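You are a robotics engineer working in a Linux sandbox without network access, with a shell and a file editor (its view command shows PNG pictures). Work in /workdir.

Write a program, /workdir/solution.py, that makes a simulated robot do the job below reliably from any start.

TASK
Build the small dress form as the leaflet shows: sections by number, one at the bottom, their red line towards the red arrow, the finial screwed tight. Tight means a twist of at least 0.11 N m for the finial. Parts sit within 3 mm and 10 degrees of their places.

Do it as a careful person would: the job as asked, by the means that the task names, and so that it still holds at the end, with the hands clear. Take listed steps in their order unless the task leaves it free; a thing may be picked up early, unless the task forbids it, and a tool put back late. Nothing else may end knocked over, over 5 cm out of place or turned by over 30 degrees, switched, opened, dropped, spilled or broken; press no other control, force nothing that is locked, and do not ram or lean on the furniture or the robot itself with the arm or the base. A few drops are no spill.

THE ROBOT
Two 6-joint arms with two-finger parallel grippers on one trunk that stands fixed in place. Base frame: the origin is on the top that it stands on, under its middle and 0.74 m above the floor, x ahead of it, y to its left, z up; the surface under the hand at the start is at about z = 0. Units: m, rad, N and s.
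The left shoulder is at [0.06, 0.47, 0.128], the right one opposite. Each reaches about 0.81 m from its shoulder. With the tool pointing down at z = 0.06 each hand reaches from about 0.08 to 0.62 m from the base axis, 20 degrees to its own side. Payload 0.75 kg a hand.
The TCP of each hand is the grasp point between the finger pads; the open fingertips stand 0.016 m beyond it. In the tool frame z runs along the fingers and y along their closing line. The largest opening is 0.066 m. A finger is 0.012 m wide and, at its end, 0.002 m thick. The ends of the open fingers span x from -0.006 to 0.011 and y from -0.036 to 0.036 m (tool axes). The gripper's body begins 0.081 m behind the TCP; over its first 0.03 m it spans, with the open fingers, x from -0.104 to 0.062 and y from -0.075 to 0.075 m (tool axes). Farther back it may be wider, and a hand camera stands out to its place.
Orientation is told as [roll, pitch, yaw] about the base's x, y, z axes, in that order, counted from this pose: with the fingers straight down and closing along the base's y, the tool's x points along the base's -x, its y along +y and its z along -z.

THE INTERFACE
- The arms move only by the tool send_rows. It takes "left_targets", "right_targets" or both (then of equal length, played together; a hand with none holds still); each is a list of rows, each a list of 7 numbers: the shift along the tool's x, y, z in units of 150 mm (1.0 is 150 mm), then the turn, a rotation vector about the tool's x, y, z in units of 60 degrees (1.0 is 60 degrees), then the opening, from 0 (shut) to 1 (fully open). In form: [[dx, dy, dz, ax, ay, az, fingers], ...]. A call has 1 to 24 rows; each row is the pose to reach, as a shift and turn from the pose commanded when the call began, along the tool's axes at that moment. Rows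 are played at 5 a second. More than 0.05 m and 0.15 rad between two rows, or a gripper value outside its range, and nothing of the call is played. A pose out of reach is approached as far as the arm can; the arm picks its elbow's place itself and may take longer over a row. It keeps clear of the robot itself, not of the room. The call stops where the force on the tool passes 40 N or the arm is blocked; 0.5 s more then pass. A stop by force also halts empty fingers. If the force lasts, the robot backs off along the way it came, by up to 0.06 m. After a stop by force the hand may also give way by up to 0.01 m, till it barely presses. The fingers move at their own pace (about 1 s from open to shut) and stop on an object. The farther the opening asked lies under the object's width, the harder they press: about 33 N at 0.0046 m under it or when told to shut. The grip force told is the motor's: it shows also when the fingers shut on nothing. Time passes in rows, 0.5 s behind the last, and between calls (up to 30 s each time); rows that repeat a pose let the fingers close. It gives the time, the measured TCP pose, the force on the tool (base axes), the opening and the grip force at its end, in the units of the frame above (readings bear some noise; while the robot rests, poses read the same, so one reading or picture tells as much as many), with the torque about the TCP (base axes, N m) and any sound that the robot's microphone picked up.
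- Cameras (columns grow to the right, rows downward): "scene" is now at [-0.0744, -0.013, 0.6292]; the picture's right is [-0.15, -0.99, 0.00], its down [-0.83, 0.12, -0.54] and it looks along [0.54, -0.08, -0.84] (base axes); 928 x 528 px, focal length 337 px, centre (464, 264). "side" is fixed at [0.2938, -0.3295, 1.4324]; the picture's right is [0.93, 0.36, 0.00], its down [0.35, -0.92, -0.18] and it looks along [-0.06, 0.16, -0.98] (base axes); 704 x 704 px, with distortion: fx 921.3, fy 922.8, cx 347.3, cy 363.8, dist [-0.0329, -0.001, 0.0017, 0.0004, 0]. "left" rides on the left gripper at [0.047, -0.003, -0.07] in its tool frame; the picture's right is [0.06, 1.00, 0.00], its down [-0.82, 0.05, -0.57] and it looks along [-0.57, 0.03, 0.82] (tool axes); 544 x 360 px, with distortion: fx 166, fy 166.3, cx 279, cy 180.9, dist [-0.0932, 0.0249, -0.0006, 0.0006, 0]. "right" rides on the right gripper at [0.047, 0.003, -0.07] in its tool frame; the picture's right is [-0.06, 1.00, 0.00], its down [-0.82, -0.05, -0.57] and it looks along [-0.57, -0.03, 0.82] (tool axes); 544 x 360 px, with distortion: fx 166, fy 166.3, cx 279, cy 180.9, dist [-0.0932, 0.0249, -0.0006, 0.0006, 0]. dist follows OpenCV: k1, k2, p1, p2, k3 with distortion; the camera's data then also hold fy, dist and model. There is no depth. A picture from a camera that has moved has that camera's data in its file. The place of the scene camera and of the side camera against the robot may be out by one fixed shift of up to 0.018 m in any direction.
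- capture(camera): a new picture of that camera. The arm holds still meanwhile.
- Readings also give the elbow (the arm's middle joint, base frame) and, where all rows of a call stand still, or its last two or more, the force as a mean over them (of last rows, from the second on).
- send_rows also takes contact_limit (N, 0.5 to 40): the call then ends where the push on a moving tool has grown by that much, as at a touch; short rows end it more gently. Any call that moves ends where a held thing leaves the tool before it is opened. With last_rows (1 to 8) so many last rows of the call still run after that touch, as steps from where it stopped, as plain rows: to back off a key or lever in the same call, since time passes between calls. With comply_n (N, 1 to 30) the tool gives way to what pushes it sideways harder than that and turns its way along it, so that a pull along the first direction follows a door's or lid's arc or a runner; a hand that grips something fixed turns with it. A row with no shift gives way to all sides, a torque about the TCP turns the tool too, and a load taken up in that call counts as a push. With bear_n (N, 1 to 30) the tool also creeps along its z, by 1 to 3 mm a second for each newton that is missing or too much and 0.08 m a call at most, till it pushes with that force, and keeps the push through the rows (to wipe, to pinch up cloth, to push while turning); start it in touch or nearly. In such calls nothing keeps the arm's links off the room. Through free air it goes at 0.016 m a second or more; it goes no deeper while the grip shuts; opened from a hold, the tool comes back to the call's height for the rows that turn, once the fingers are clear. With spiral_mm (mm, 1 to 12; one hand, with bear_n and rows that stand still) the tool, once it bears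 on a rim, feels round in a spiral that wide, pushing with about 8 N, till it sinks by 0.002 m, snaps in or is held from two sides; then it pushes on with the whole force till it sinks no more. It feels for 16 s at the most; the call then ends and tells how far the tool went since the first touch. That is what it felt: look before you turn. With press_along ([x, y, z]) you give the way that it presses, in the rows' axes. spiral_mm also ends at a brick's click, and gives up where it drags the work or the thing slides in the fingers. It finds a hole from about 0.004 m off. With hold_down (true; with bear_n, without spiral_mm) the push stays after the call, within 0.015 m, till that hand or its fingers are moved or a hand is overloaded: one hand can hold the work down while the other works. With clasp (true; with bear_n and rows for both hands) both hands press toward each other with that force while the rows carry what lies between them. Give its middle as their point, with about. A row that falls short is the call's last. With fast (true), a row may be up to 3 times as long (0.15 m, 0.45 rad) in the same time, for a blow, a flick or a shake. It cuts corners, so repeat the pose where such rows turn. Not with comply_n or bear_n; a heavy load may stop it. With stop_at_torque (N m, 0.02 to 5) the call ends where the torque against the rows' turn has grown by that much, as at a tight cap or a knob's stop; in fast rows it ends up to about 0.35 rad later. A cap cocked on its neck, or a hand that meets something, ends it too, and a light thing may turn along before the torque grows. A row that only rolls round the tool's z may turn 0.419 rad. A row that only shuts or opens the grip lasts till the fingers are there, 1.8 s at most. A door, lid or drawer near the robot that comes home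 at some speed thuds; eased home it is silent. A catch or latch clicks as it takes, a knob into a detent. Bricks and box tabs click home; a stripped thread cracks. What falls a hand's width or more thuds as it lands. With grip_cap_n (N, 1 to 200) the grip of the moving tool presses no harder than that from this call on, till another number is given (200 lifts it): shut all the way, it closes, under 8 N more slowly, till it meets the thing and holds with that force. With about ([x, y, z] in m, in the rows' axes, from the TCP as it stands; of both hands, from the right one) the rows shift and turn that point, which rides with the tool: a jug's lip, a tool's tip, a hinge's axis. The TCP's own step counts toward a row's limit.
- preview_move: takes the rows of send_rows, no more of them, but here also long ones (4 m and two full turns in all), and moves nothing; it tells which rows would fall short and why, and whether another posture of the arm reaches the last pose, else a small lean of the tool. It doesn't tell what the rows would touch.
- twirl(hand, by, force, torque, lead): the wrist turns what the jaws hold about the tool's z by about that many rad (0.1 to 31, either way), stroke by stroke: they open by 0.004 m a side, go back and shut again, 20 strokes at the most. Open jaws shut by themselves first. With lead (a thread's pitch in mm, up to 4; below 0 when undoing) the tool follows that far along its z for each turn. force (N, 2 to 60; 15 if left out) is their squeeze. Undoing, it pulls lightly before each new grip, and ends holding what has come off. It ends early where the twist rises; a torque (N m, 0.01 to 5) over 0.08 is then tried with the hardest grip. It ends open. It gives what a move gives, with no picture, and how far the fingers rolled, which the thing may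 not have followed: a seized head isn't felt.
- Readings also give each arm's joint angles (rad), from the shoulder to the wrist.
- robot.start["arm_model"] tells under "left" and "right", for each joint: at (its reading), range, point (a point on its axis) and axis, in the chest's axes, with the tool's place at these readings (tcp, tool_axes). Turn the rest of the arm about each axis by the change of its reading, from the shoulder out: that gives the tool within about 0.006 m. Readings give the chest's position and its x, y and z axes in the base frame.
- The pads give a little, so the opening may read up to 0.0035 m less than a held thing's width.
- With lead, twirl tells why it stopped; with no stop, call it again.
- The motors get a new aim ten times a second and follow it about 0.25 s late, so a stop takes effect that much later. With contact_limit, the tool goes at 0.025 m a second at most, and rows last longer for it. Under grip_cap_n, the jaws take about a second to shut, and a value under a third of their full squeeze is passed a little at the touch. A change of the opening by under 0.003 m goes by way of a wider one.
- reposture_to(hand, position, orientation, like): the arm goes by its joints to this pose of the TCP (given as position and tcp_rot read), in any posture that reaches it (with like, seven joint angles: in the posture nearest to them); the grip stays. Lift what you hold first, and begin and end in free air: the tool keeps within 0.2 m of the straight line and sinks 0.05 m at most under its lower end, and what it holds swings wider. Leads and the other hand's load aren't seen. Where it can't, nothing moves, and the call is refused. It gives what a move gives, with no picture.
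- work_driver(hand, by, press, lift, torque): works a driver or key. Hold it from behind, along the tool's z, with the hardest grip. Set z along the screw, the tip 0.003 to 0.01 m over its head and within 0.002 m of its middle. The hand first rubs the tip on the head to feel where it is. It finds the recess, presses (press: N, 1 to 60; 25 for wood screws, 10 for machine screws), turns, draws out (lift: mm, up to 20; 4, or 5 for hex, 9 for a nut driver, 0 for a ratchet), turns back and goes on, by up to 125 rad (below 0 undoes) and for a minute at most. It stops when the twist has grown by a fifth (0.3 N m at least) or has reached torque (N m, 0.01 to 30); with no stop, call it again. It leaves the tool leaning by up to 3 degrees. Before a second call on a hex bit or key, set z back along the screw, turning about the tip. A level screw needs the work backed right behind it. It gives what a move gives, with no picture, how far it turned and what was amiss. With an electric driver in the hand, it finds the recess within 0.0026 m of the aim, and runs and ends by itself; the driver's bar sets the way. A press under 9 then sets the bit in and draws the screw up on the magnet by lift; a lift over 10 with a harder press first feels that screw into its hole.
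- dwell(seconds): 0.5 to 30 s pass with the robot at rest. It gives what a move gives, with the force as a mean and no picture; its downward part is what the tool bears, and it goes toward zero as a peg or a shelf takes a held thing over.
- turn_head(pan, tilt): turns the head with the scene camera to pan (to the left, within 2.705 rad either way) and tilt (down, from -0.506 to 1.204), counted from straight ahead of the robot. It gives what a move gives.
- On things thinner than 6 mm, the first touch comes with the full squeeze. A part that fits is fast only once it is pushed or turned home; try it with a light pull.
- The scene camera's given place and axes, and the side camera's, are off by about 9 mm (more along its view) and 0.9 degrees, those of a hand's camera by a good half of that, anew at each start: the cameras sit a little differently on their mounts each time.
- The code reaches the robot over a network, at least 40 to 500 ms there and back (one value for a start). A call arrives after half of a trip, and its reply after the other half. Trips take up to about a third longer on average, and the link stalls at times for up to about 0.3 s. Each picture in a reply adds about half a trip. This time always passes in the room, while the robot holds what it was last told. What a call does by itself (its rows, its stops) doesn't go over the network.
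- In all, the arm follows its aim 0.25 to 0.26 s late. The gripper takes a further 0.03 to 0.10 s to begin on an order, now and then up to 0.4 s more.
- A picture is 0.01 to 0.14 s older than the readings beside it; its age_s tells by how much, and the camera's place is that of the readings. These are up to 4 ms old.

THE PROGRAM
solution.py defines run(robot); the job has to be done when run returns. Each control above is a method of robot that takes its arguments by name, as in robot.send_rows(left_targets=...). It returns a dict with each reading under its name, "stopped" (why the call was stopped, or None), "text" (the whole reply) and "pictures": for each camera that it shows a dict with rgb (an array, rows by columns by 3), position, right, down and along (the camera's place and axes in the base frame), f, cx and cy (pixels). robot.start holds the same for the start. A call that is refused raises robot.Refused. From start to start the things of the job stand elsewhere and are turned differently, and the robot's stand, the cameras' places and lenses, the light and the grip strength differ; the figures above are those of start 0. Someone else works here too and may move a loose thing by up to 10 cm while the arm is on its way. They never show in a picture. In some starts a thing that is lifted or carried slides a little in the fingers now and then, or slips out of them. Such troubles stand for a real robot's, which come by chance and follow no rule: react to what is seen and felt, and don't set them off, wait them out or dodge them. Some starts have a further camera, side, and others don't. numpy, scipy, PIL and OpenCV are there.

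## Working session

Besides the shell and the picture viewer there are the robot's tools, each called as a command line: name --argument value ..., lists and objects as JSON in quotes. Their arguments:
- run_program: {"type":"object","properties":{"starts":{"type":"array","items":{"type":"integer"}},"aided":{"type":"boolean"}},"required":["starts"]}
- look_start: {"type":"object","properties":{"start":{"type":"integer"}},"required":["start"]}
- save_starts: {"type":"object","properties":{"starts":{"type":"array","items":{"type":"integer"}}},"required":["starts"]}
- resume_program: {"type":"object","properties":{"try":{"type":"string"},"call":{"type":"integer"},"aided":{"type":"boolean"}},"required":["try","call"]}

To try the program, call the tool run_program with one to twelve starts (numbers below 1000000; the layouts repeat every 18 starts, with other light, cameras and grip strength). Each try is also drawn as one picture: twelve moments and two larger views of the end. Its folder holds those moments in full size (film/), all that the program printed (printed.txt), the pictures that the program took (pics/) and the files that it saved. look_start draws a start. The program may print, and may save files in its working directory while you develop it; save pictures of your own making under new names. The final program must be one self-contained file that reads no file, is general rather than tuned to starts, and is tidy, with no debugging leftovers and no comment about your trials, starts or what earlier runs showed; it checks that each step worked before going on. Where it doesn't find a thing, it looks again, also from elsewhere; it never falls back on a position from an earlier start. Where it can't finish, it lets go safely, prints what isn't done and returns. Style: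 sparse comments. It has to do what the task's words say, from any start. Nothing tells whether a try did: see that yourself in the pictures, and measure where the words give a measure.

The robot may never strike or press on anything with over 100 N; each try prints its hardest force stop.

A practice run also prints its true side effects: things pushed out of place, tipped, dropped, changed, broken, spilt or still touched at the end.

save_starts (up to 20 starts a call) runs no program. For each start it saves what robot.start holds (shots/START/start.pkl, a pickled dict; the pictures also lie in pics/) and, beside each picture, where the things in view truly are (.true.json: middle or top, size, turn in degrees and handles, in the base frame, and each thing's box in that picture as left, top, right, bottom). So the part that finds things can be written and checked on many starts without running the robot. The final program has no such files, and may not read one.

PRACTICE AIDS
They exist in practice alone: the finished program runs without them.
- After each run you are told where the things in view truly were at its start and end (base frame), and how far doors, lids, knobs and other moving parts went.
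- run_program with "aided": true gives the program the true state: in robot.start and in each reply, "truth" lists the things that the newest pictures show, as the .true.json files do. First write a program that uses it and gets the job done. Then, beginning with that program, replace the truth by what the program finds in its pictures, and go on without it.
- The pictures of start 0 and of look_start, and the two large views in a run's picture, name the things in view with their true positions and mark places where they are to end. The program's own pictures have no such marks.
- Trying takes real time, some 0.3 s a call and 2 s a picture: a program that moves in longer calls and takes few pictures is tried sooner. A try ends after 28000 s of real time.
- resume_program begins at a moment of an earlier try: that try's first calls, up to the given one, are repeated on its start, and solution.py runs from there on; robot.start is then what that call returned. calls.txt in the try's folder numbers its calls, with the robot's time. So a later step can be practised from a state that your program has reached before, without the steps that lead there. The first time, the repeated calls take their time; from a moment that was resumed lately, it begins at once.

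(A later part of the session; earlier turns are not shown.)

```bash
cd /workdir && grep "MODE\|RESULT\|FLIPPED\|Trying" runs/042_start*/printed.txt
```

```text
runs/042_start100/printed.txt:  32    99s v16 MODE 2
runs/042_start100/printed.txt:  78   228s v29 RESULT pole (true [-50.0 0.0 143.0] yaw -89 tilt 0)
runs/042_start100/printed.txt:  92   259s v31 FLIPPED section 7 (true [-96.0 -167.0 20.0] yaw 120 tilt 180)
runs/042_start100/printed.txt: 121   320s v37 RESULT section 7 <0.2 -0.0 0.5 y-0 t0/0>
runs/042_start100/printed.txt: 158   403s v44 FLIPPED section 3 (true [78.0 -207.0 20.0] yaw -180 tilt 180)
runs/042_start100/printed.txt: 211   516s v54 RESULT section 3 <0.7 0.1 -0.9 y-0 t1/0>
runs/042_start100/printed.txt: 248   600s v62 FLIPPED finial (true [30.0 -239.0 25.0] yaw 21 tilt 180)
runs/042_start100/printed.txt: 285   676s v69 RESULT finial <0.4 -0.1 0.6 t0/0>
runs/042_start101/printed.txt:  32   103s v16 MODE 1
runs/042_start101/printed.txt:Trying again: FAULT lay.
runs/042_start101/printed.txt:  75   219s v27 RESULT pole (true [-50.0 0.0 143.0] yaw -90 tilt 0)
runs/042_start101/printed.txt:  89   250s v29 FLIPPED section 7 (true [-76.0 -142.0 20.0] yaw 3 tilt 180)
runs/042_start101/printed.txt: 118   311s v35 RESULT section 7 <0.4 0.2 -0.0 y-0 t1/0>
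runs/042_start101/printed.txt: 142   372s v40 FLIPPED section 6 (true [-33.0 251.0 20.0] yaw -155 tilt 180)
runs/042_start101/printed.txt: 167   429s v46 RESULT section 6 <0.1 0.0 -0.6 y0 t1/0>
runs/042_start101/printed.txt: 205   519s v54 FLIPPED finial (true [-3.0 -212.0 25.0] yaw -163 tilt 180)
runs/042_start101/printed.txt: 243   605s v61 RESULT finial <-0.1 0.8 0.3 t1/1>
runs/042_start102/printed.txt:  32   102s v16 MODE 2
runs/042_start102/printed.txt:  55   159s v23 RESULT pole (true [-50.0 0.0 143.0] yaw -90 tilt 0)
runs/042_start102/printed.txt:  70   194s v25 FLIPPED section 7 (true [-102.0 -175.0 20.0] yaw 116 tilt 180)
runs/042_start102/printed.txt:  98   249s v31 RESULT section 7 <-0.1 0.1 -0.4 y-1 t1/1>
runs/042_start102/printed.txt: 120   294s v36 FLIPPED section 1 (true [69.0 -303.0 20.0] yaw -7 tilt 180)
runs/042_start102/printed.txt: 145   342s v42 RESULT section 1 <-0.3 -0.2 0.5 y0 t0/0>
runs/042_start102/printed.txt: 205   459s v54 FLIPPED finial (true [60.0 -211.0 25.0] yaw 46 tilt 180)
runs/042_start102/printed.txt: 241   523s v61 RESULT finial <0.3 -0.6 -0.5 t1/1>
runs/042_start103/printed.txt:  32    96s v16 MODE 1
runs/042_start103/printed.txt:Trying again: FAULT lay.
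runs/042_start103/printed.txt:  57   153s v22 RESULT pole no hand can get at the pole
runs/042_start105/printed.txt:  32   104s v16 MODE 0
runs/042_start105/printed.txt:Trying again: FAULT dropped.
runs/042_start105/printed.txt:  79   216s v26 RESULT pole (true [-50.0 0.0 143.0] yaw -90 tilt 0)
runs/042_start105/printed.txt:  94   253s v28 FLIPPED section 7 (true [-75.0 -178.0 20.0] yaw -123 tilt 180)
runs/042_start105/printed.txt: 121   317s v34 RESULT section 7 <0.1 -0.5 0.5 y-0 t1/1>
runs/042_start105/printed.txt: 157   402s v41 FLIPPED section 2 (true [-80.0 199.0 20.0] yaw -123 tilt 180)
runs/042_start105/printed.txt: 183   458s v47 RESULT section 2 <0.4 -0.4 0.9 y1 t1/1>
runs/042_start105/printed.txt: 220   538s v55 FLIPPED finial (true [31.0 -151.0 25.0] yaw -86 tilt 180)
runs/042_start105/printed.txt: 258   615s v62 RESULT finial <0.4 -0.9 0.5 t1/1>
runs/042_start106/printed.txt:  32    99s v16 MODE 0
runs/042_start106/printed.txt:Trying again: FAULT dropped.
runs/042_start106/printed.txt:Trying again: the grip on the pole failed.
runs/042_start106/printed.txt:  74   188s v27 RESULT pole no hand can get at the pole
runs/042_start107/printed.txt:  32   114s v16 MODE 2
runs/042_start107/printed.txt:  55   182s v23 RESULT pole (true [-50.0 0.0 143.0] yaw -90 tilt 0)
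runs/042_start107/printed.txt:  82   247s v27 FLIPPED section 7 (true [-76.0 -150.0 20.0] yaw -75 tilt 180)
runs/042_start107/printed.txt: 109   316s v33 RESULT section 7 <0.8 -0.2 0.1 y0 t1/0>
runs/042_start107/printed.txt: 137   381s v39 RESULT section 5 there is no free way for the right arm
runs/042_start107/printed.txt: 176   480s v49 FLIPPED finial (true [0.0 -301.0 25.0] yaw -68 tilt 180)
runs/042_start107/printed.txt: 214   571s v56 RESULT finial <1.5 -0.5 0.7 t0/0>
runs/042_start109/printed.txt:  32   108s v16 MODE 0
runs/042_start109/printed.txt:Trying again: FAULT dropped.
runs/042_start109/printed.txt:  76   213s v26 RESULT pole (true [-50.0 0.0 143.0] yaw 90 tilt 0)
runs/042_start109/printed.txt:  92   252s v28 FLIPPED section 7 (true [72.0 -100.0 20.0] yaw 173 tilt 180)
runs/042_start109/printed.txt: 120   314s v34 RESULT section 7 <0.3 0.6 0.4 y0 t1/1>
runs/042_start109/printed.txt: 146   379s v39 FLIPPED section 4 (true [151.0 324.0 18.0] yaw -176 tilt 13)
runs/042_start109/printed.txt: 168   420s v44 RESULT section 4 <0.0 -0.3 0.1 y1 t0/0>
runs/042_start109/printed.txt: 206   506s v52 FLIPPED finial (true [27.0 -89.0 25.0] yaw 106 tilt 168)
runs/042_start109/printed.txt: 252   605s v60 RESULT finial <1.1 0.0 -0.1 t1/2>
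runs/042_start110/printed.txt:  32   100s v16 MODE 1
runs/042_start110/printed.txt:Trying again: FAULT lay.
runs/042_start110/printed.txt:  94   239s v33 RESULT pole (true [-50.0 0.0 143.0] yaw -90 tilt 180)
runs/042_start110/printed.txt: 108   270s v35 FLIPPED section 7 (true [-101.0 -170.0 20.0] yaw 122 tilt 180)
runs/042_start110/printed.txt: 136   325s v41 RESULT section 7 <0.1 -0.3 0.2 y-0 t1/1>
runs/042_start110/printed.txt: 159   374s v46 FLIPPED section 3 (true [82.0 -70.0 20.0] yaw -122 tilt 180)
runs/042_start110/printed.txt: 196   453s v54 RESULT section 3 <-0.0 0.3 -0.3 y-0 t0/0>
runs/042_start110/printed.txt: 250   563s v65 FLIPPED finial (true [60.0 -207.0 25.0] yaw 50 tilt 180)
runs/042_start110/printed.txt: 287   630s v72 RESULT finial <1.1 -0.5 0.3 t0/0>
```

```bash
cd /workdir && wc -l src/*.py && cat src/job.py
```

```text
   243 src/arm.py
   246 src/base.py
   227 src/bench.py
    86 src/dbg.py
   486 src/job.py
   150 src/kit.py
   119 src/plan.py
   273 src/see.py
     6 src/x0.py
    23 src/x1.py
    56 src/x10.py
    68 src/x2.py
    26 src/x3.py
    20 src/x4.py
     6 src/x5.py
    29 src/x6.py
    27 src/x7.py
    31 src/x8.py
    31 src/x9.py
  2153 total
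LEANS, POLE_LEAN, UNDERHAND = (42, 48, 56), 54, -124
TIGHT = 0.11
FEELS = (0, 0), (0, 0), (1, 0), (-1, 0), (0, 1), (0, -1)


def grasp(part, turn, lean):
    """A hand pose in the part's frame, from angles in degrees."""
    return tool(part.hold, turn * DEG, lean * DEG) @ PAD.inv


def descent(hand):
    """The way down that is square to a hand's closing line."""
    return unit(hand.R[:, 1] * hand.R[2, 1] - Z)


class Job(Bench):
    """The steps of the leaflet."""

    def __init__(self, robot):
        super().__init__(robot)
        self.slack_thread, self.idle_twists, self.blocked = THREAD, [], []

    def room_to_fit(self, arm, part, hand):
        """The least room for a hand on the way down to a part's seat."""
        seat = self.seat(part)
        rise = 0.04 if part is self.pole else self.socket.p[2] - SOCKET + POLE + 0.05 - seat.p[2]
        return passable(arm, [raised(seat @ hand, r) for r in np.linspace(0, rise, 6)], self.posts([part, *self.parts[1:]]))

    def fitting_grasp(self, arm, part):
        """The turn and lean with which an arm can bring a part to its seat, or None."""
        turn = 180 * (self.socket.inv(arm.shoulder)[0] > 0)
        for lean in [POLE_LEAN] if part in (self.pole, self.finial) else LEANS:
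            if self.room_to_fit(arm, part, grasp(part, turn, lean)) > 0.012:
                return turn, lean

    def can_pick(self, arm, part, hand, room=0.003):
        poses = [hand, raised(hand, 0.025), hand + descent(hand) * -0.05]
        return (all(apart(hand, other) > 0.02 for other in self.blocked)
                and passable(arm, poses, self.posts([part]), part.gap) > room)

    def free_spots(self, arm, part, axes):
        """Poses in which the part would rest on the board, turned about the vertical from some axes."""
        posts, height = self.posts([part]), MAT - (part.cloud @ axes[2]).min()
        spots = [Pose([x, y * arm.side, height], rot(Z * turn * DEG) @ axes) for x in np.arange(-0.09, 0.1, 0.03)
                 for y in np.arange(-0.06, 0.37, 0.03) for turn in range(-180, 180, 20)]
        handy = Pose(self.socket.p + Y * arm.side * 0.15, axes)
        spots.sort(key=lambda spot: norm((spot - handy) * [1, 1, 0, 0, 0, 0.12]))
        return (spot for spot in spots if distance(spot(part.cloud), posts).min() > 0.015)

    def grasps(self, arm, part, pose, leans):
        """The grasps with which an arm can lift a part from a pose, as (turn, hand pose in the part's frame)."""
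        sideways = np.arctan2(pose.R[2, 1], pose.R[2, 0]) / DEG
        turns = ((0, 180) if part.digit else (-90, 0, 90, 180) if part is self.pole else
                 (sideways, sideways + 180) if 10 * DEG < pose.tilt < 170 * DEG else range(0, 360, 15))
        for lean in leans:
            hands = [(turn, grasp(part, turn, lean)) for turn in turns]
            if part is not self.pole:
                hands.sort(key=lambda h: norm(arm.joints(pose @ h[1])[[3, 5]]))
            for turn, hand in hands:
                if self.can_pick(arm, part, pose @ hand):
                    yield turn, hand

    def plans(self, part):
        """Ways to get on with a part, as (action, arm, hand pose in the part's frame, where to take it or None)."""
        arms = sorted(self.arms, key=lambda arm: norm(arm.shoulder - part.pose.p))
        for arm in arms:
            fitting = self.fitting_grasp(arm, part)
            if not fitting:
                continue
            if part.pose.tilt < 4 * DEG or part is self.pole:
                for turn, hand in self.grasps(arm, part, part.pose, sorted({fitting[1], LEANS[-1]})):
                    if turn == fitting[0] or not part.digit:
                        yield self.pick, arm, hand, None
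            spots = (spot for spot in self.free_spots(arm, part, self.socket.R)
                     if part is not self.pole and self.can_pick(arm, part, spot @ grasp(part, *fitting), 0.01))
            spots = list(itertools.islice(spots, 12))
            for turn, hand in self.grasps(arm, part, part.pose, (0, 15, -15, 30, -34, 45, -45, 56)):
                swivel = upright(0 * Z, 0 if part.digit else (fitting[0] - turn) * DEG)
                spot = next((spot for spot in spots if self.can_pick(arm, part, spot @ swivel @ hand)), None)
                if spot:
                    yield self.pick, arm, hand, spot @ swivel
        leans = ((0, 15, -15, 30, -34, 45) if part.pose.tilt < 0.8 else
                 (90, -90, 70, -70, 110, -110) if part.pose.tilt < 2.4 else (UNDERHAND, 180, -160))
        for arm in arms:
            for turn, hand in self.grasps(arm, part, part.pose, leans):
                spot = self.resting_spot(arm, part, hand)
                if spot:
                    yield self.pick, arm, hand, spot
        if part.digit:
            yield from self.drags(arms[0], part)

    def drags(self, arm, part):
        """Plans to draw a section that no hand can grip into the open, with a fingertip in its hole."""
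        posts, points = self.posts([part]), part.pose(part.cloud)
        least = min(distance(points, posts).min(), 0.004) - 0.001
        for length, angle in itertools.product((0.04, 0.07, 0.1), range(0, 360, 30)):
            step = length * rot(Z * angle * DEG)[0]
            if (distance(np.linspace(points, points + step, 6), posts).min() < least
                    or part.pose.p[2] < part.height / 2 + 0.003 and floor(points + step).any()
                    or not all(any(self.grasps(arm, part, part.pose + step * share, (0, 30))) for share in (0.5, 1))):
                continue
            hands = [tool(part.mark(part.pose) - 0.006 * Z, heading * DEG, lean * DEG) @ Pose([corner, 0, 0.016]).inv
                     for lean, corner in ((30, 0.0085), (-30, -0.002)) for heading in range(0, 360, 30)]
            for hand in sorted(hands, key=lambda hand: -hand.R[:, 2] @ step):
                if passable(arm, [raised(hand, 0.05), hand, hand + step, raised(hand + step, 0.05)], posts) > 0:
                    yield self.drag, arm, part.pose.inv @ hand, part.pose + step

    def resting_spot(self, arm, part, hand):
        """Where a hand can lay a part down, as nearly upright as its hold allows, and ready for the next grasp."""
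        axes = upright(0 * Z, -arm.side * 90 * DEG - np.arctan2(-hand.R[0, 1], hand.R[1, 1])).R
        excess = np.pi - hand.tilt - LEANS[-1] * DEG
        hinge = unit(np.cross(Z, axes @ hand.R[:, 2]))
        next_leans = [POLE_LEAN] * (part is self.pole)
        if excess > 90 * DEG:
            axes, next_leans = axes @ DOWN, [UNDERHAND]
        elif part is self.pole or excess > 12 * DEG and not part.digit:
            axes = rot(hinge * np.pi / 2) @ axes
            axes = rot(Z * (arm.side * np.pi / 2 - np.arctan2(axes[1, 2], axes[0, 2]))) @ axes
        elif excess > 0:
            axes = rot(hinge * excess) @ axes
        spots = (spot for spot in self.free_spots(arm, part, axes) if self.can_pick(arm, part, off_floor(spot @ hand))
                 and all(any(self.grasps(arm, part, spot, [lean])) for lean in next_leans))
        return max(itertools.islice(spots, 60), default=None,
                   key=lambda spot: min(distance(spot(part.cloud), self.posts([part])).min(), 0.035))

    def fetch(self, part):
        """Takes a part up as it must be held at the pole, setting it down to grip it anew where needed."""
        for _ in range(8):
            if not part.pose:
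                self.search(part)
            before = part.pose
            for action, arm, hand, spot in itertools.islice(self.plans(part), 60):
                self.park(but=arm)
                target = before @ hand
                with contextlib.suppress(Trouble):
                    route = self.route(arm, target + self.approach(part, target) * -0.05)
                    if arm.reaches(route, [target, target + 0.005 * unit(arm.shoulder - target.p), target]):
                        break
                note('rejected', arm.name, 'lean %.0f' % (180 - hand.tilt / DEG))  #D
            else:
                if not self.strays + self.blocked:
                    raise Lost(f'no hand can get at the {part.name}')
                self.strays, self.blocked = [], []
                continue
            note('plan', part.name, fp(part.pose), arm.name, 'lean %.0f' % (180 - hand.tilt / DEG), action.__name__, fp(spot))  #D
            arm.sweep(route)
            self.inspect(arm, part)
            if part.pose and apart(part.pose, before) < 0.012 and self.can_pick(arm, part, part.pose @ hand, -0.002):
                action(arm, part, hand, spot)
                if arm.load:
                    return arm
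        raise Trouble(f'the {part.name} could not be gripped')

    def approach(self, part, target):
        """The way that a hand comes at a part: level at the standing pole, else from above."""
        return unit(target.R[:, 2] * [1, 1, 0]) if part is self.pole and part.pose.tilt < 0.5 else descent(target)

    def pick(self, arm, part, hand, spot):
        target = off_floor(part.pose @ hand)
        way = self.approach(part, target)
        arm.opening = part.gap / OPEN
        self.blocked.append(target)
        for short, within in (0.028, 0.002 if part.digit else 0.004), (0, 0.002):
            stop = target + way * -short
            arm.line(stop, speed=0.04 + short, free=False)
            if norm(arm.torque) > 1.2 or (stop.p - arm.pose.p) @ way > 0.007 + short:
                state(arm, 'blocked', fmt(stop - arm.pose))  #D
                raise Trouble(f'the fingers do not get round the {part.name}')
            arm.settle(stop, within, way=way)
        self.blocked.pop()
        if part.press:
            arm.line(target + way * part.press, speed=0.02, free=False)
        arm.grip(0, grip_cap_n=part.squeeze)
        miss = (part.pose(hand.p) - arm.pose.p) @ target.R
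        arm.load, arm.in_hand, arm.first_gap, part.pose = part, hand.inv + miss * [1, 0, 1], arm.gap, None
        note('gripped %.1f' % (arm.gap * 1e3), fmt(miss), fe(part, arm.held))  #D
        if not arm.holding:
            raise Trouble(f'the grip on the {part.name} failed')
        arm.line(raised(arm.pose, 0.05 + HOLDER * (part is self.pole)), speed=0.06, rest=0)
        fault(self, 'lifted', arm, part)  #D
        if spot:
            self.set_down(arm, spot)

    def drag(self, arm, part, hand, spot):
        target, step = part.pose @ hand, (spot.p - part.pose.p) * [1, 1, 0]
        arm.grip(0.001)
        arm.line(raised(target, 0.015), speed=0.06)
        arm.settle(raised(target, 0.015), 0.002)
        part.pose = None
        arm.line(target, target + step, speed=0.025, free=False)
        note('dragged', ft(TN[part.name]), arm.force)  #D
        arm.line(raised(target + step, 0.06))
        arm.grip(OPEN)

    def let_go(self, arm, pose, gap=OPEN):
        arm.grip(gap)
        part, arm.load = arm.load, None
        part.pose, part.last_seen, part.views = pose, pose or part.last_seen, []

    def set_down(self, arm, spot):
        self.survey(self.scene())
        if distance(spot(arm.load.cloud), self.posts()).min() < 0.005:
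            raise Trouble(f'the place for the {arm.load.name} is taken')
        target = off_floor(spot @ arm.in_hand.inv)
        self.go(arm, raised(target, 0.035), rest=1)
        arm.line(raised(target, -0.003), speed=0.04, free=False)
        note('set down', fmt(arm.held - spot), fe(arm.load, arm.held))  #D
        if (arm.pose - target)[2] > 0.008:
            self.strays.append(footprint(arm.load, spot))
            raise Trouble(f'the {arm.load.name} does not come down on the board')
        topples = abs(wrap(spot.tilt, np.pi / 2)) > 10 * DEG
        self.let_go(arm, None if topples else spot, arm.load.gap)
        arm.line(raised(target, 0.05), rest=0)
        arm.opening = 1.0

    def face(self, arm, part):
        """Counts the turn of a held part that has no front from the side on which the arm stands."""
        turn = np.arctan2(-arm.in_hand.R[1, 0], arm.in_hand.R[1, 1])
        arm.in_hand = arm.in_hand @ upright(0 * Z, turn - self.fitting_grasp(arm, part)[0] * DEG)

    def measure_hold(self, arm):
        """Measures how a part sits in the fingers; gives the scene camera's view."""
        part, own, scene = arm.load, arm.look(), self.scene()
        LOG['views'][-1]['what'] = LOG['views'][-2]['what'] = ('above', part.name); LOG['views'][-1]['held'] = arm.held.p, arm.held.R  #D
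        if part is self.pole:
            quality, seen = fit_held_pole(own, scene, arm.held, arm.pose @ PAD)
        else:
            quality, seen = fit_held([(own, part.outline), (scene, part.outline)], arm.held,
                                     [0.001, 0.003, 0.003, 0.06, 0.02, 0.03], arm.pose @ PAD, 10)
            seen = alike(part, seen, arm.held)
        note('in hand %.2f' % quality, fmt(seen - arm.held), 'err', fe(part, seen), 'gap %.1f' % (arm.gap * 1e3))  #D
        if not arm.holding or quality < 0.22:
            raise Trouble(f'the {part.name} is not to be seen in the fingers')
        arm.in_hand = arm.pose.inv @ seen
        return scene

    def check_hold(self, arm):
        """As measure_hold, and makes sure that the part can still be fitted as it is held."""
        part, scene = arm.load, self.measure_hold(arm)
        self.watch_foot(scene)
        slid = norm((arm.in_hand.inv @ PAD).p - part.hold) > 0.008 or arm.held.tilt > 8 * DEG
        slid |= abs(arm.gap - arm.first_gap) > 0.0018
        if slid and part is not self.pole or self.room_to_fit(arm, part, arm.in_hand.inv) < 0.002:
            raise Trouble(f'the {part.name} has slipped in the fingers')
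        return scene

    def plant(self, arm):
        end = lambda: arm.in_hand @ POLE_END
        depth = lambda: (self.socket - arm.pose @ end())[2]
        self.go(arm, raised(self.socket, 0.075) @ end().inv)
        self.measure_hold(arm)
        for x, y in FEELS:
            arm.line(raised(self.socket, 0.025) @ end().inv)
            self.check_hold(arm)
            if arm.held.tilt > 4 * DEG:
                continue
            mouth = self.socket + np.array([x, y, 0]) * 0.0012
            arm.line(raised(mouth, 0.015) @ end().inv, raised(mouth, 0.005) @ end().inv, speed=0.03)
            arm.settle(raised(mouth, 0.004), 0.0008, end())
            arm.line(raised(mouth, -0.01) @ end().inv, speed=0.015, free=False)
            state(arm, 'probe', fmt(arm.pose @ end() - self.socket))  #D
            if depth() > 0.004:
                arm.line(raised(mouth, -SOCKET - 0.005) @ end().inv, speed=0.02, free=False)
                state(arm, 'push', fmt(arm.pose @ end() - self.socket))  #D
                if depth() > SOCKET - 0.007:
                    return
        raise Trouble('the pole does not go into the foot')

    def find_tip(self, views):
        """The pole's upper end; the pole has some play in the foot."""
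        foot, top = raised(self.socket, -SOCKET), self.built[-1]
        low = 0.04 if top is self.pole else self.seat(top).p[2] + top.height / 2 + 0.002 - foot.p[2]
        if low > POLE - 0.02:
            return np.r_[top.pose.p[:2], foot.p[2] + POLE]
        quality, pose = fit_edges([(view, pole_edges(low, POLE - 0.002)) for view in views], foot, [0, 0, 0, 0.02, 0.02, 0])
        T = truth('pole')  #D
        if T: note('tip %.2f' % quality, fmt(pose(Z * POLE) - self.socket.p), 'err', fmt(pose(Z * POLE) - (2 * T.p - [-0.05, 0, 0.02])))  #D
        return pose(Z * POLE)

    def thread(self, arm, part, depth):
        """Sets a part over the pole's tip and lowers it by some depth."""
        over = raised(self.socket, POLE - SOCKET + part.height / 2)
        at = lambda rise: raised(over, rise) @ arm.in_hand.inv
        self.go(arm, at(0.012 + part.width / 2))
        for x, y in FEELS:
            view = self.check_hold(arm)
            over.p[:2] = self.find_tip(self.pole.views + [view])[:2] + np.array([x, y]) * 0.002
            self.pole.views = []
            arm.line(at(0.014), at(0.006), speed=0.05)
            arm.settle(raised(over, 0.005), 0.0008 if part is self.finial else 0.0013, arm.in_hand)
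            arm.line(at(-0.012), speed=0.02, free=False)
            note('probe', fmt(arm.held - over), arm.force, fe(part, arm.held))  #D
            if depth > 0.01 and (arm.held - over)[2] < -0.005:
                arm.line(at(-depth - 0.006), speed=0.03, free=False)
                note('probe', fmt(arm.held - over), arm.force, fe(part, arm.held))  #D
            if (arm.held - over)[2] < -depth:
                return
            arm.line(at(0.012 + part.width / 2), speed=0.05)
        raise Trouble(f'the {part.name} does not go onto the pole')

    def stack(self, arm, part):
        self.thread(arm, part, 0.022 if part.height > 0.02 else 0.005)
        seat = self.seat(part)
        for rise in sorted({max((arm.held - seat)[2] - 0.025, 0.007), 0.007}, reverse=True):
            arm.line(raised(seat, rise) @ arm.in_hand.inv, speed=0.06, free=False)
            note('low', fmt(arm.held - raised(seat, rise)), arm.force, fe(part, arm.held))  #D
            if (arm.held - seat)[2] > rise + 0.012:
                raise Trouble(f'the {part.name} sticks on the pole')
        arm.settle(raised(seat, 0.005), 0.001, arm.in_hand)
        arm.line(raised(seat, -0.003) @ arm.in_hand.inv, speed=0.02, free=False)
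        note('seated', fmt(arm.held - seat), arm.force, fe(part, arm.held))  #D

    def back_off(self, arm):
        arm.line(arm.pose + (0.015 * Z - 0.075 * unit(arm.pose.R[:, 2] * [1, 1, 0])), rest=0)

    def fit(self, part):
        arm = self.fetch(part)
        if not part.digit:
            self.face(arm, part)
        if part is self.pole:
            self.plant(arm)
        elif part is self.finial:
            self.thread(arm, part, 0.003)
            self.slack_thread = THREAD
        else:
            self.stack(arm, part)
        self.let_go(arm, raised(self.seat(part), THREAD * (part is self.finial)))
        self.back_off(arm)
        if not self.seated(part):
            raise Trouble(f'the {part.name} is not in its place')

    def stance(self):
        """The arm that can swing farthest round the finial, its middle heading, and the swing to each side."""
        ball, posts = self.finial.pose(self.finial.hold), self.posts([self.pole, self.finial])
        for swing, arm in itertools.product(np.array([50, 40, 30, 20]) * DEG, self.arms[::-1]):
            middle = np.arctan2(*(ball - arm.shoulder)[1::-1])
            hands = [tool(ball, middle + angle, POLE_LEAN * DEG) @ PAD.inv for angle in np.linspace(-swing, swing, 9)]
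            if passable(arm, hands, posts) > 0:
                return arm, middle, swing
        raise Lost('no hand can turn the finial')

    def screw(self, offset, turning):
        """Turns the finial till the wrist has twice felt it tight; then two squeezes centre it.

        The grip is meant to slip before the foot turns: it gets harder only where the twist is not felt.
        The last strokes are short so that it slips little.
        """
        arm, middle, reach = self.stance()
        ball = self.seat(self.finial)(self.finial.hold) + offset + 0.001 * Z
        at = lambda angle: tool(ball + Z * self.slack_thread, middle + angle, POLE_LEAN * DEG) @ PAD.inv
        drift, felt, extra = np.zeros(3), 0, 0

        def swing(end, drift=0 * Z, **options):
            start = wrap(arm.pose.yaw + np.pi - middle)
            poses = [at(angle) + drift * (start - angle) / (2 * reach)
                     for angle in np.linspace(start, end, int(abs(end - start) / 0.125) + 2)[1:]]
            arm.follow([arm.joints(arm.reading_for(pose)) for pose in poses], **options)

        def regrip(angle, within, hard=False):
            arm.grip(0.042)
            swing(angle, rest=1)
            arm.settle(at(angle), within)
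            arm.grip(0, grip_cap_n=200 if hard else 24)
            if abs(arm.gap - self.finial.width) > 0.005:
                raise Trouble('the fingers have missed the finial')

        self.park(but=arm)
        self.go(arm, raised(at(0), 0.035))
        arm.look()
        arm.line(at(0), speed=0.05)
        for _ in range(turning * (int(self.slack_thread / PITCH * np.pi / reach) + 10)):
            loose = self.slack_thread > PITCH * (reach / np.pi + 0.05)
            span = 2 * reach if loose else 36 * DEG
            extra += not loose
            regrip(span - reach, 0.0015, hard=extra > 3)
            self.slack_thread = max(self.slack_thread - PITCH * span / (2 * np.pi), 0)
            try:
                swing(-reach, drift, rest=0, free=False, stop_at_torque=TIGHT + 0.01)
                if len(self.idle_twists) > 5 and arm.torque[2] - np.median(self.idle_twists) > TIGHT:
                    felt += 1
                elif loose:
                    drift, felt = np.clip(drift + 0.5 * (at(-reach).p - arm.pose.p), -0.005, 0.005), 0
                    self.idle_twists.append(arm.torque[2])
            except Stopped:
                if 'torque' not in str(arm.reply['stopped']):
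                    raise
                felt += 1
            note('stroke', _, felt, '%.0f' % (wrap(arm.pose.yaw + np.pi - middle) / DEG), fmt((arm.pose @ PAD).p - ball - Z * self.slack_thread), '%.2f' % (arm.torque[2] - np.median(self.idle_twists or 0)), *[ft(n)[6:-8] for n in ('finial', 'pole', 'foot')], arm.reply[arm.name + '_gripper_force'])  #D
            if felt == 2:
                break
        for angle in 0.8 * reach, -0.8 * reach:
            regrip(angle, 0.0008)
            note('squeeze', fmt((arm.pose @ PAD).p - ball), ft('finial'), ft('pole'))  #D
        arm.grip(OPEN)
        self.back_off(arm)
        return felt == 2 or not turning

    def tighten(self):
        offset, tight = np.zeros(3), False
        for _ in range(5):
            tight = self.screw(offset, not tight)
            if not self.seated(self.finial):
                raise Trouble('the finial has come off')
            miss = self.finial.pose.p - self.seat(self.finial).p
            if miss[2] > 0.0027:
                tight, self.slack_thread = False, miss[2] - 0.002
            if tight and norm(miss[:2]) < 0.0018:
                return
            offset -= 0.6 * miss * [1, 1, 0]
        raise Lost('the finial is not tight and upright')

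    def free_hand(self, arm):
        """Lays what a hand holds on the board; a part that is well down the pole is left to slide home."""
        at_pole = norm((arm.pose.p - self.socket.p)[:2]) < 0.03
        top = self.socket.p[2] + (POLE - SOCKET) * bool(self.built)
        depth = at_pole * (top - arm.held(-Z * arm.load.height / 2)[2]) if arm.load else 0
        if arm.holding and depth < 0.02:
            arm.line(raised(arm.pose, max(depth + 0.03, 0.01)), speed=0.06)
            with contextlib.suppress(Trouble):
                self.measure_hold(arm)
            spot = self.resting_spot(arm, arm.load, arm.in_hand.inv)
            if not spot:
                raise Lost(f'there is no room to lay the {arm.load.name} down')
            return self.set_down(arm, spot)
        if arm.load or arm.opening < 1:
            arm.grip(OPEN)
        if at_pole or arm.load is self.pole:
            self.back_off(arm)
        if arm.pose.p[2] < 0.1:
            arm.line(raised(arm.pose, 0.05))
        arm.load = None

    def recover(self):
        """Frees the hands and looks how much of the form stands."""
        for arm in self.arms if self.socket else []:
            self.free_hand(arm)
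        self.park()
        for part in self.parts[len(self.built):][:1]:
            part.may_be_upturned = True
        maybe = list(itertools.takewhile(lambda part: part in self.built or not part.pose, self.parts))
        for part in maybe[::-1] if self.socket and self.holder else []:
            if self.seated(part):
                return

    def advance(self):
        """Takes the next step; tells whether it was the last."""
        if len(self.built) < len(self.parts):
            checkpoint(self, self.parts[len(self.built)].name)  #D
            self.fit(self.parts[len(self.built)])
            return False
        checkpoint(self, 'tighten')  #D
        self.tighten()
        return True

    def persist(self, step):
        """Tries a step till it works, tidying up after each failure."""
        for attempt in range(6):
            try:
                if attempt:
                    self.recover()
                return step()
            except Lost:
                raise
            except Trouble as trouble:
                print(f'Trying again: {trouble}.')
                note('TROUBLE', ft(TN[self.parts[min(len(self.built), 10)].name]))  #D
        raise Lost('it went wrong too often')


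def run(robot):
    robot = Spy(robot)  #D
    job = Job(robot)
    if CP: job = restore(robot, CP); job.begin = lambda: 0  #D
    try:
        job.persist(job.begin)
        if not any(job.persist(job.advance) for _ in range(2 * len(job.parts))):
            raise Lost('the parts do not stay in their places')
        print('The dress form is built and its finial is tight.')
    except (Trouble, robot.Refused) as trouble:
        for _ in range(3):
            with contextlib.suppress(Trouble, robot.Refused):
                job.recover()
                break
        missing = [f'fitting the {part.name}' for part in job.parts if part not in job.built]
        print(f'Stopped because {trouble}. Not done: {", ".join(missing + ["tightening the finial"])}.')
    note('END', *[p.name[:2] + fe(p, job.seat(p), -1) for p in job.parts], ft('foot'))  #D
```

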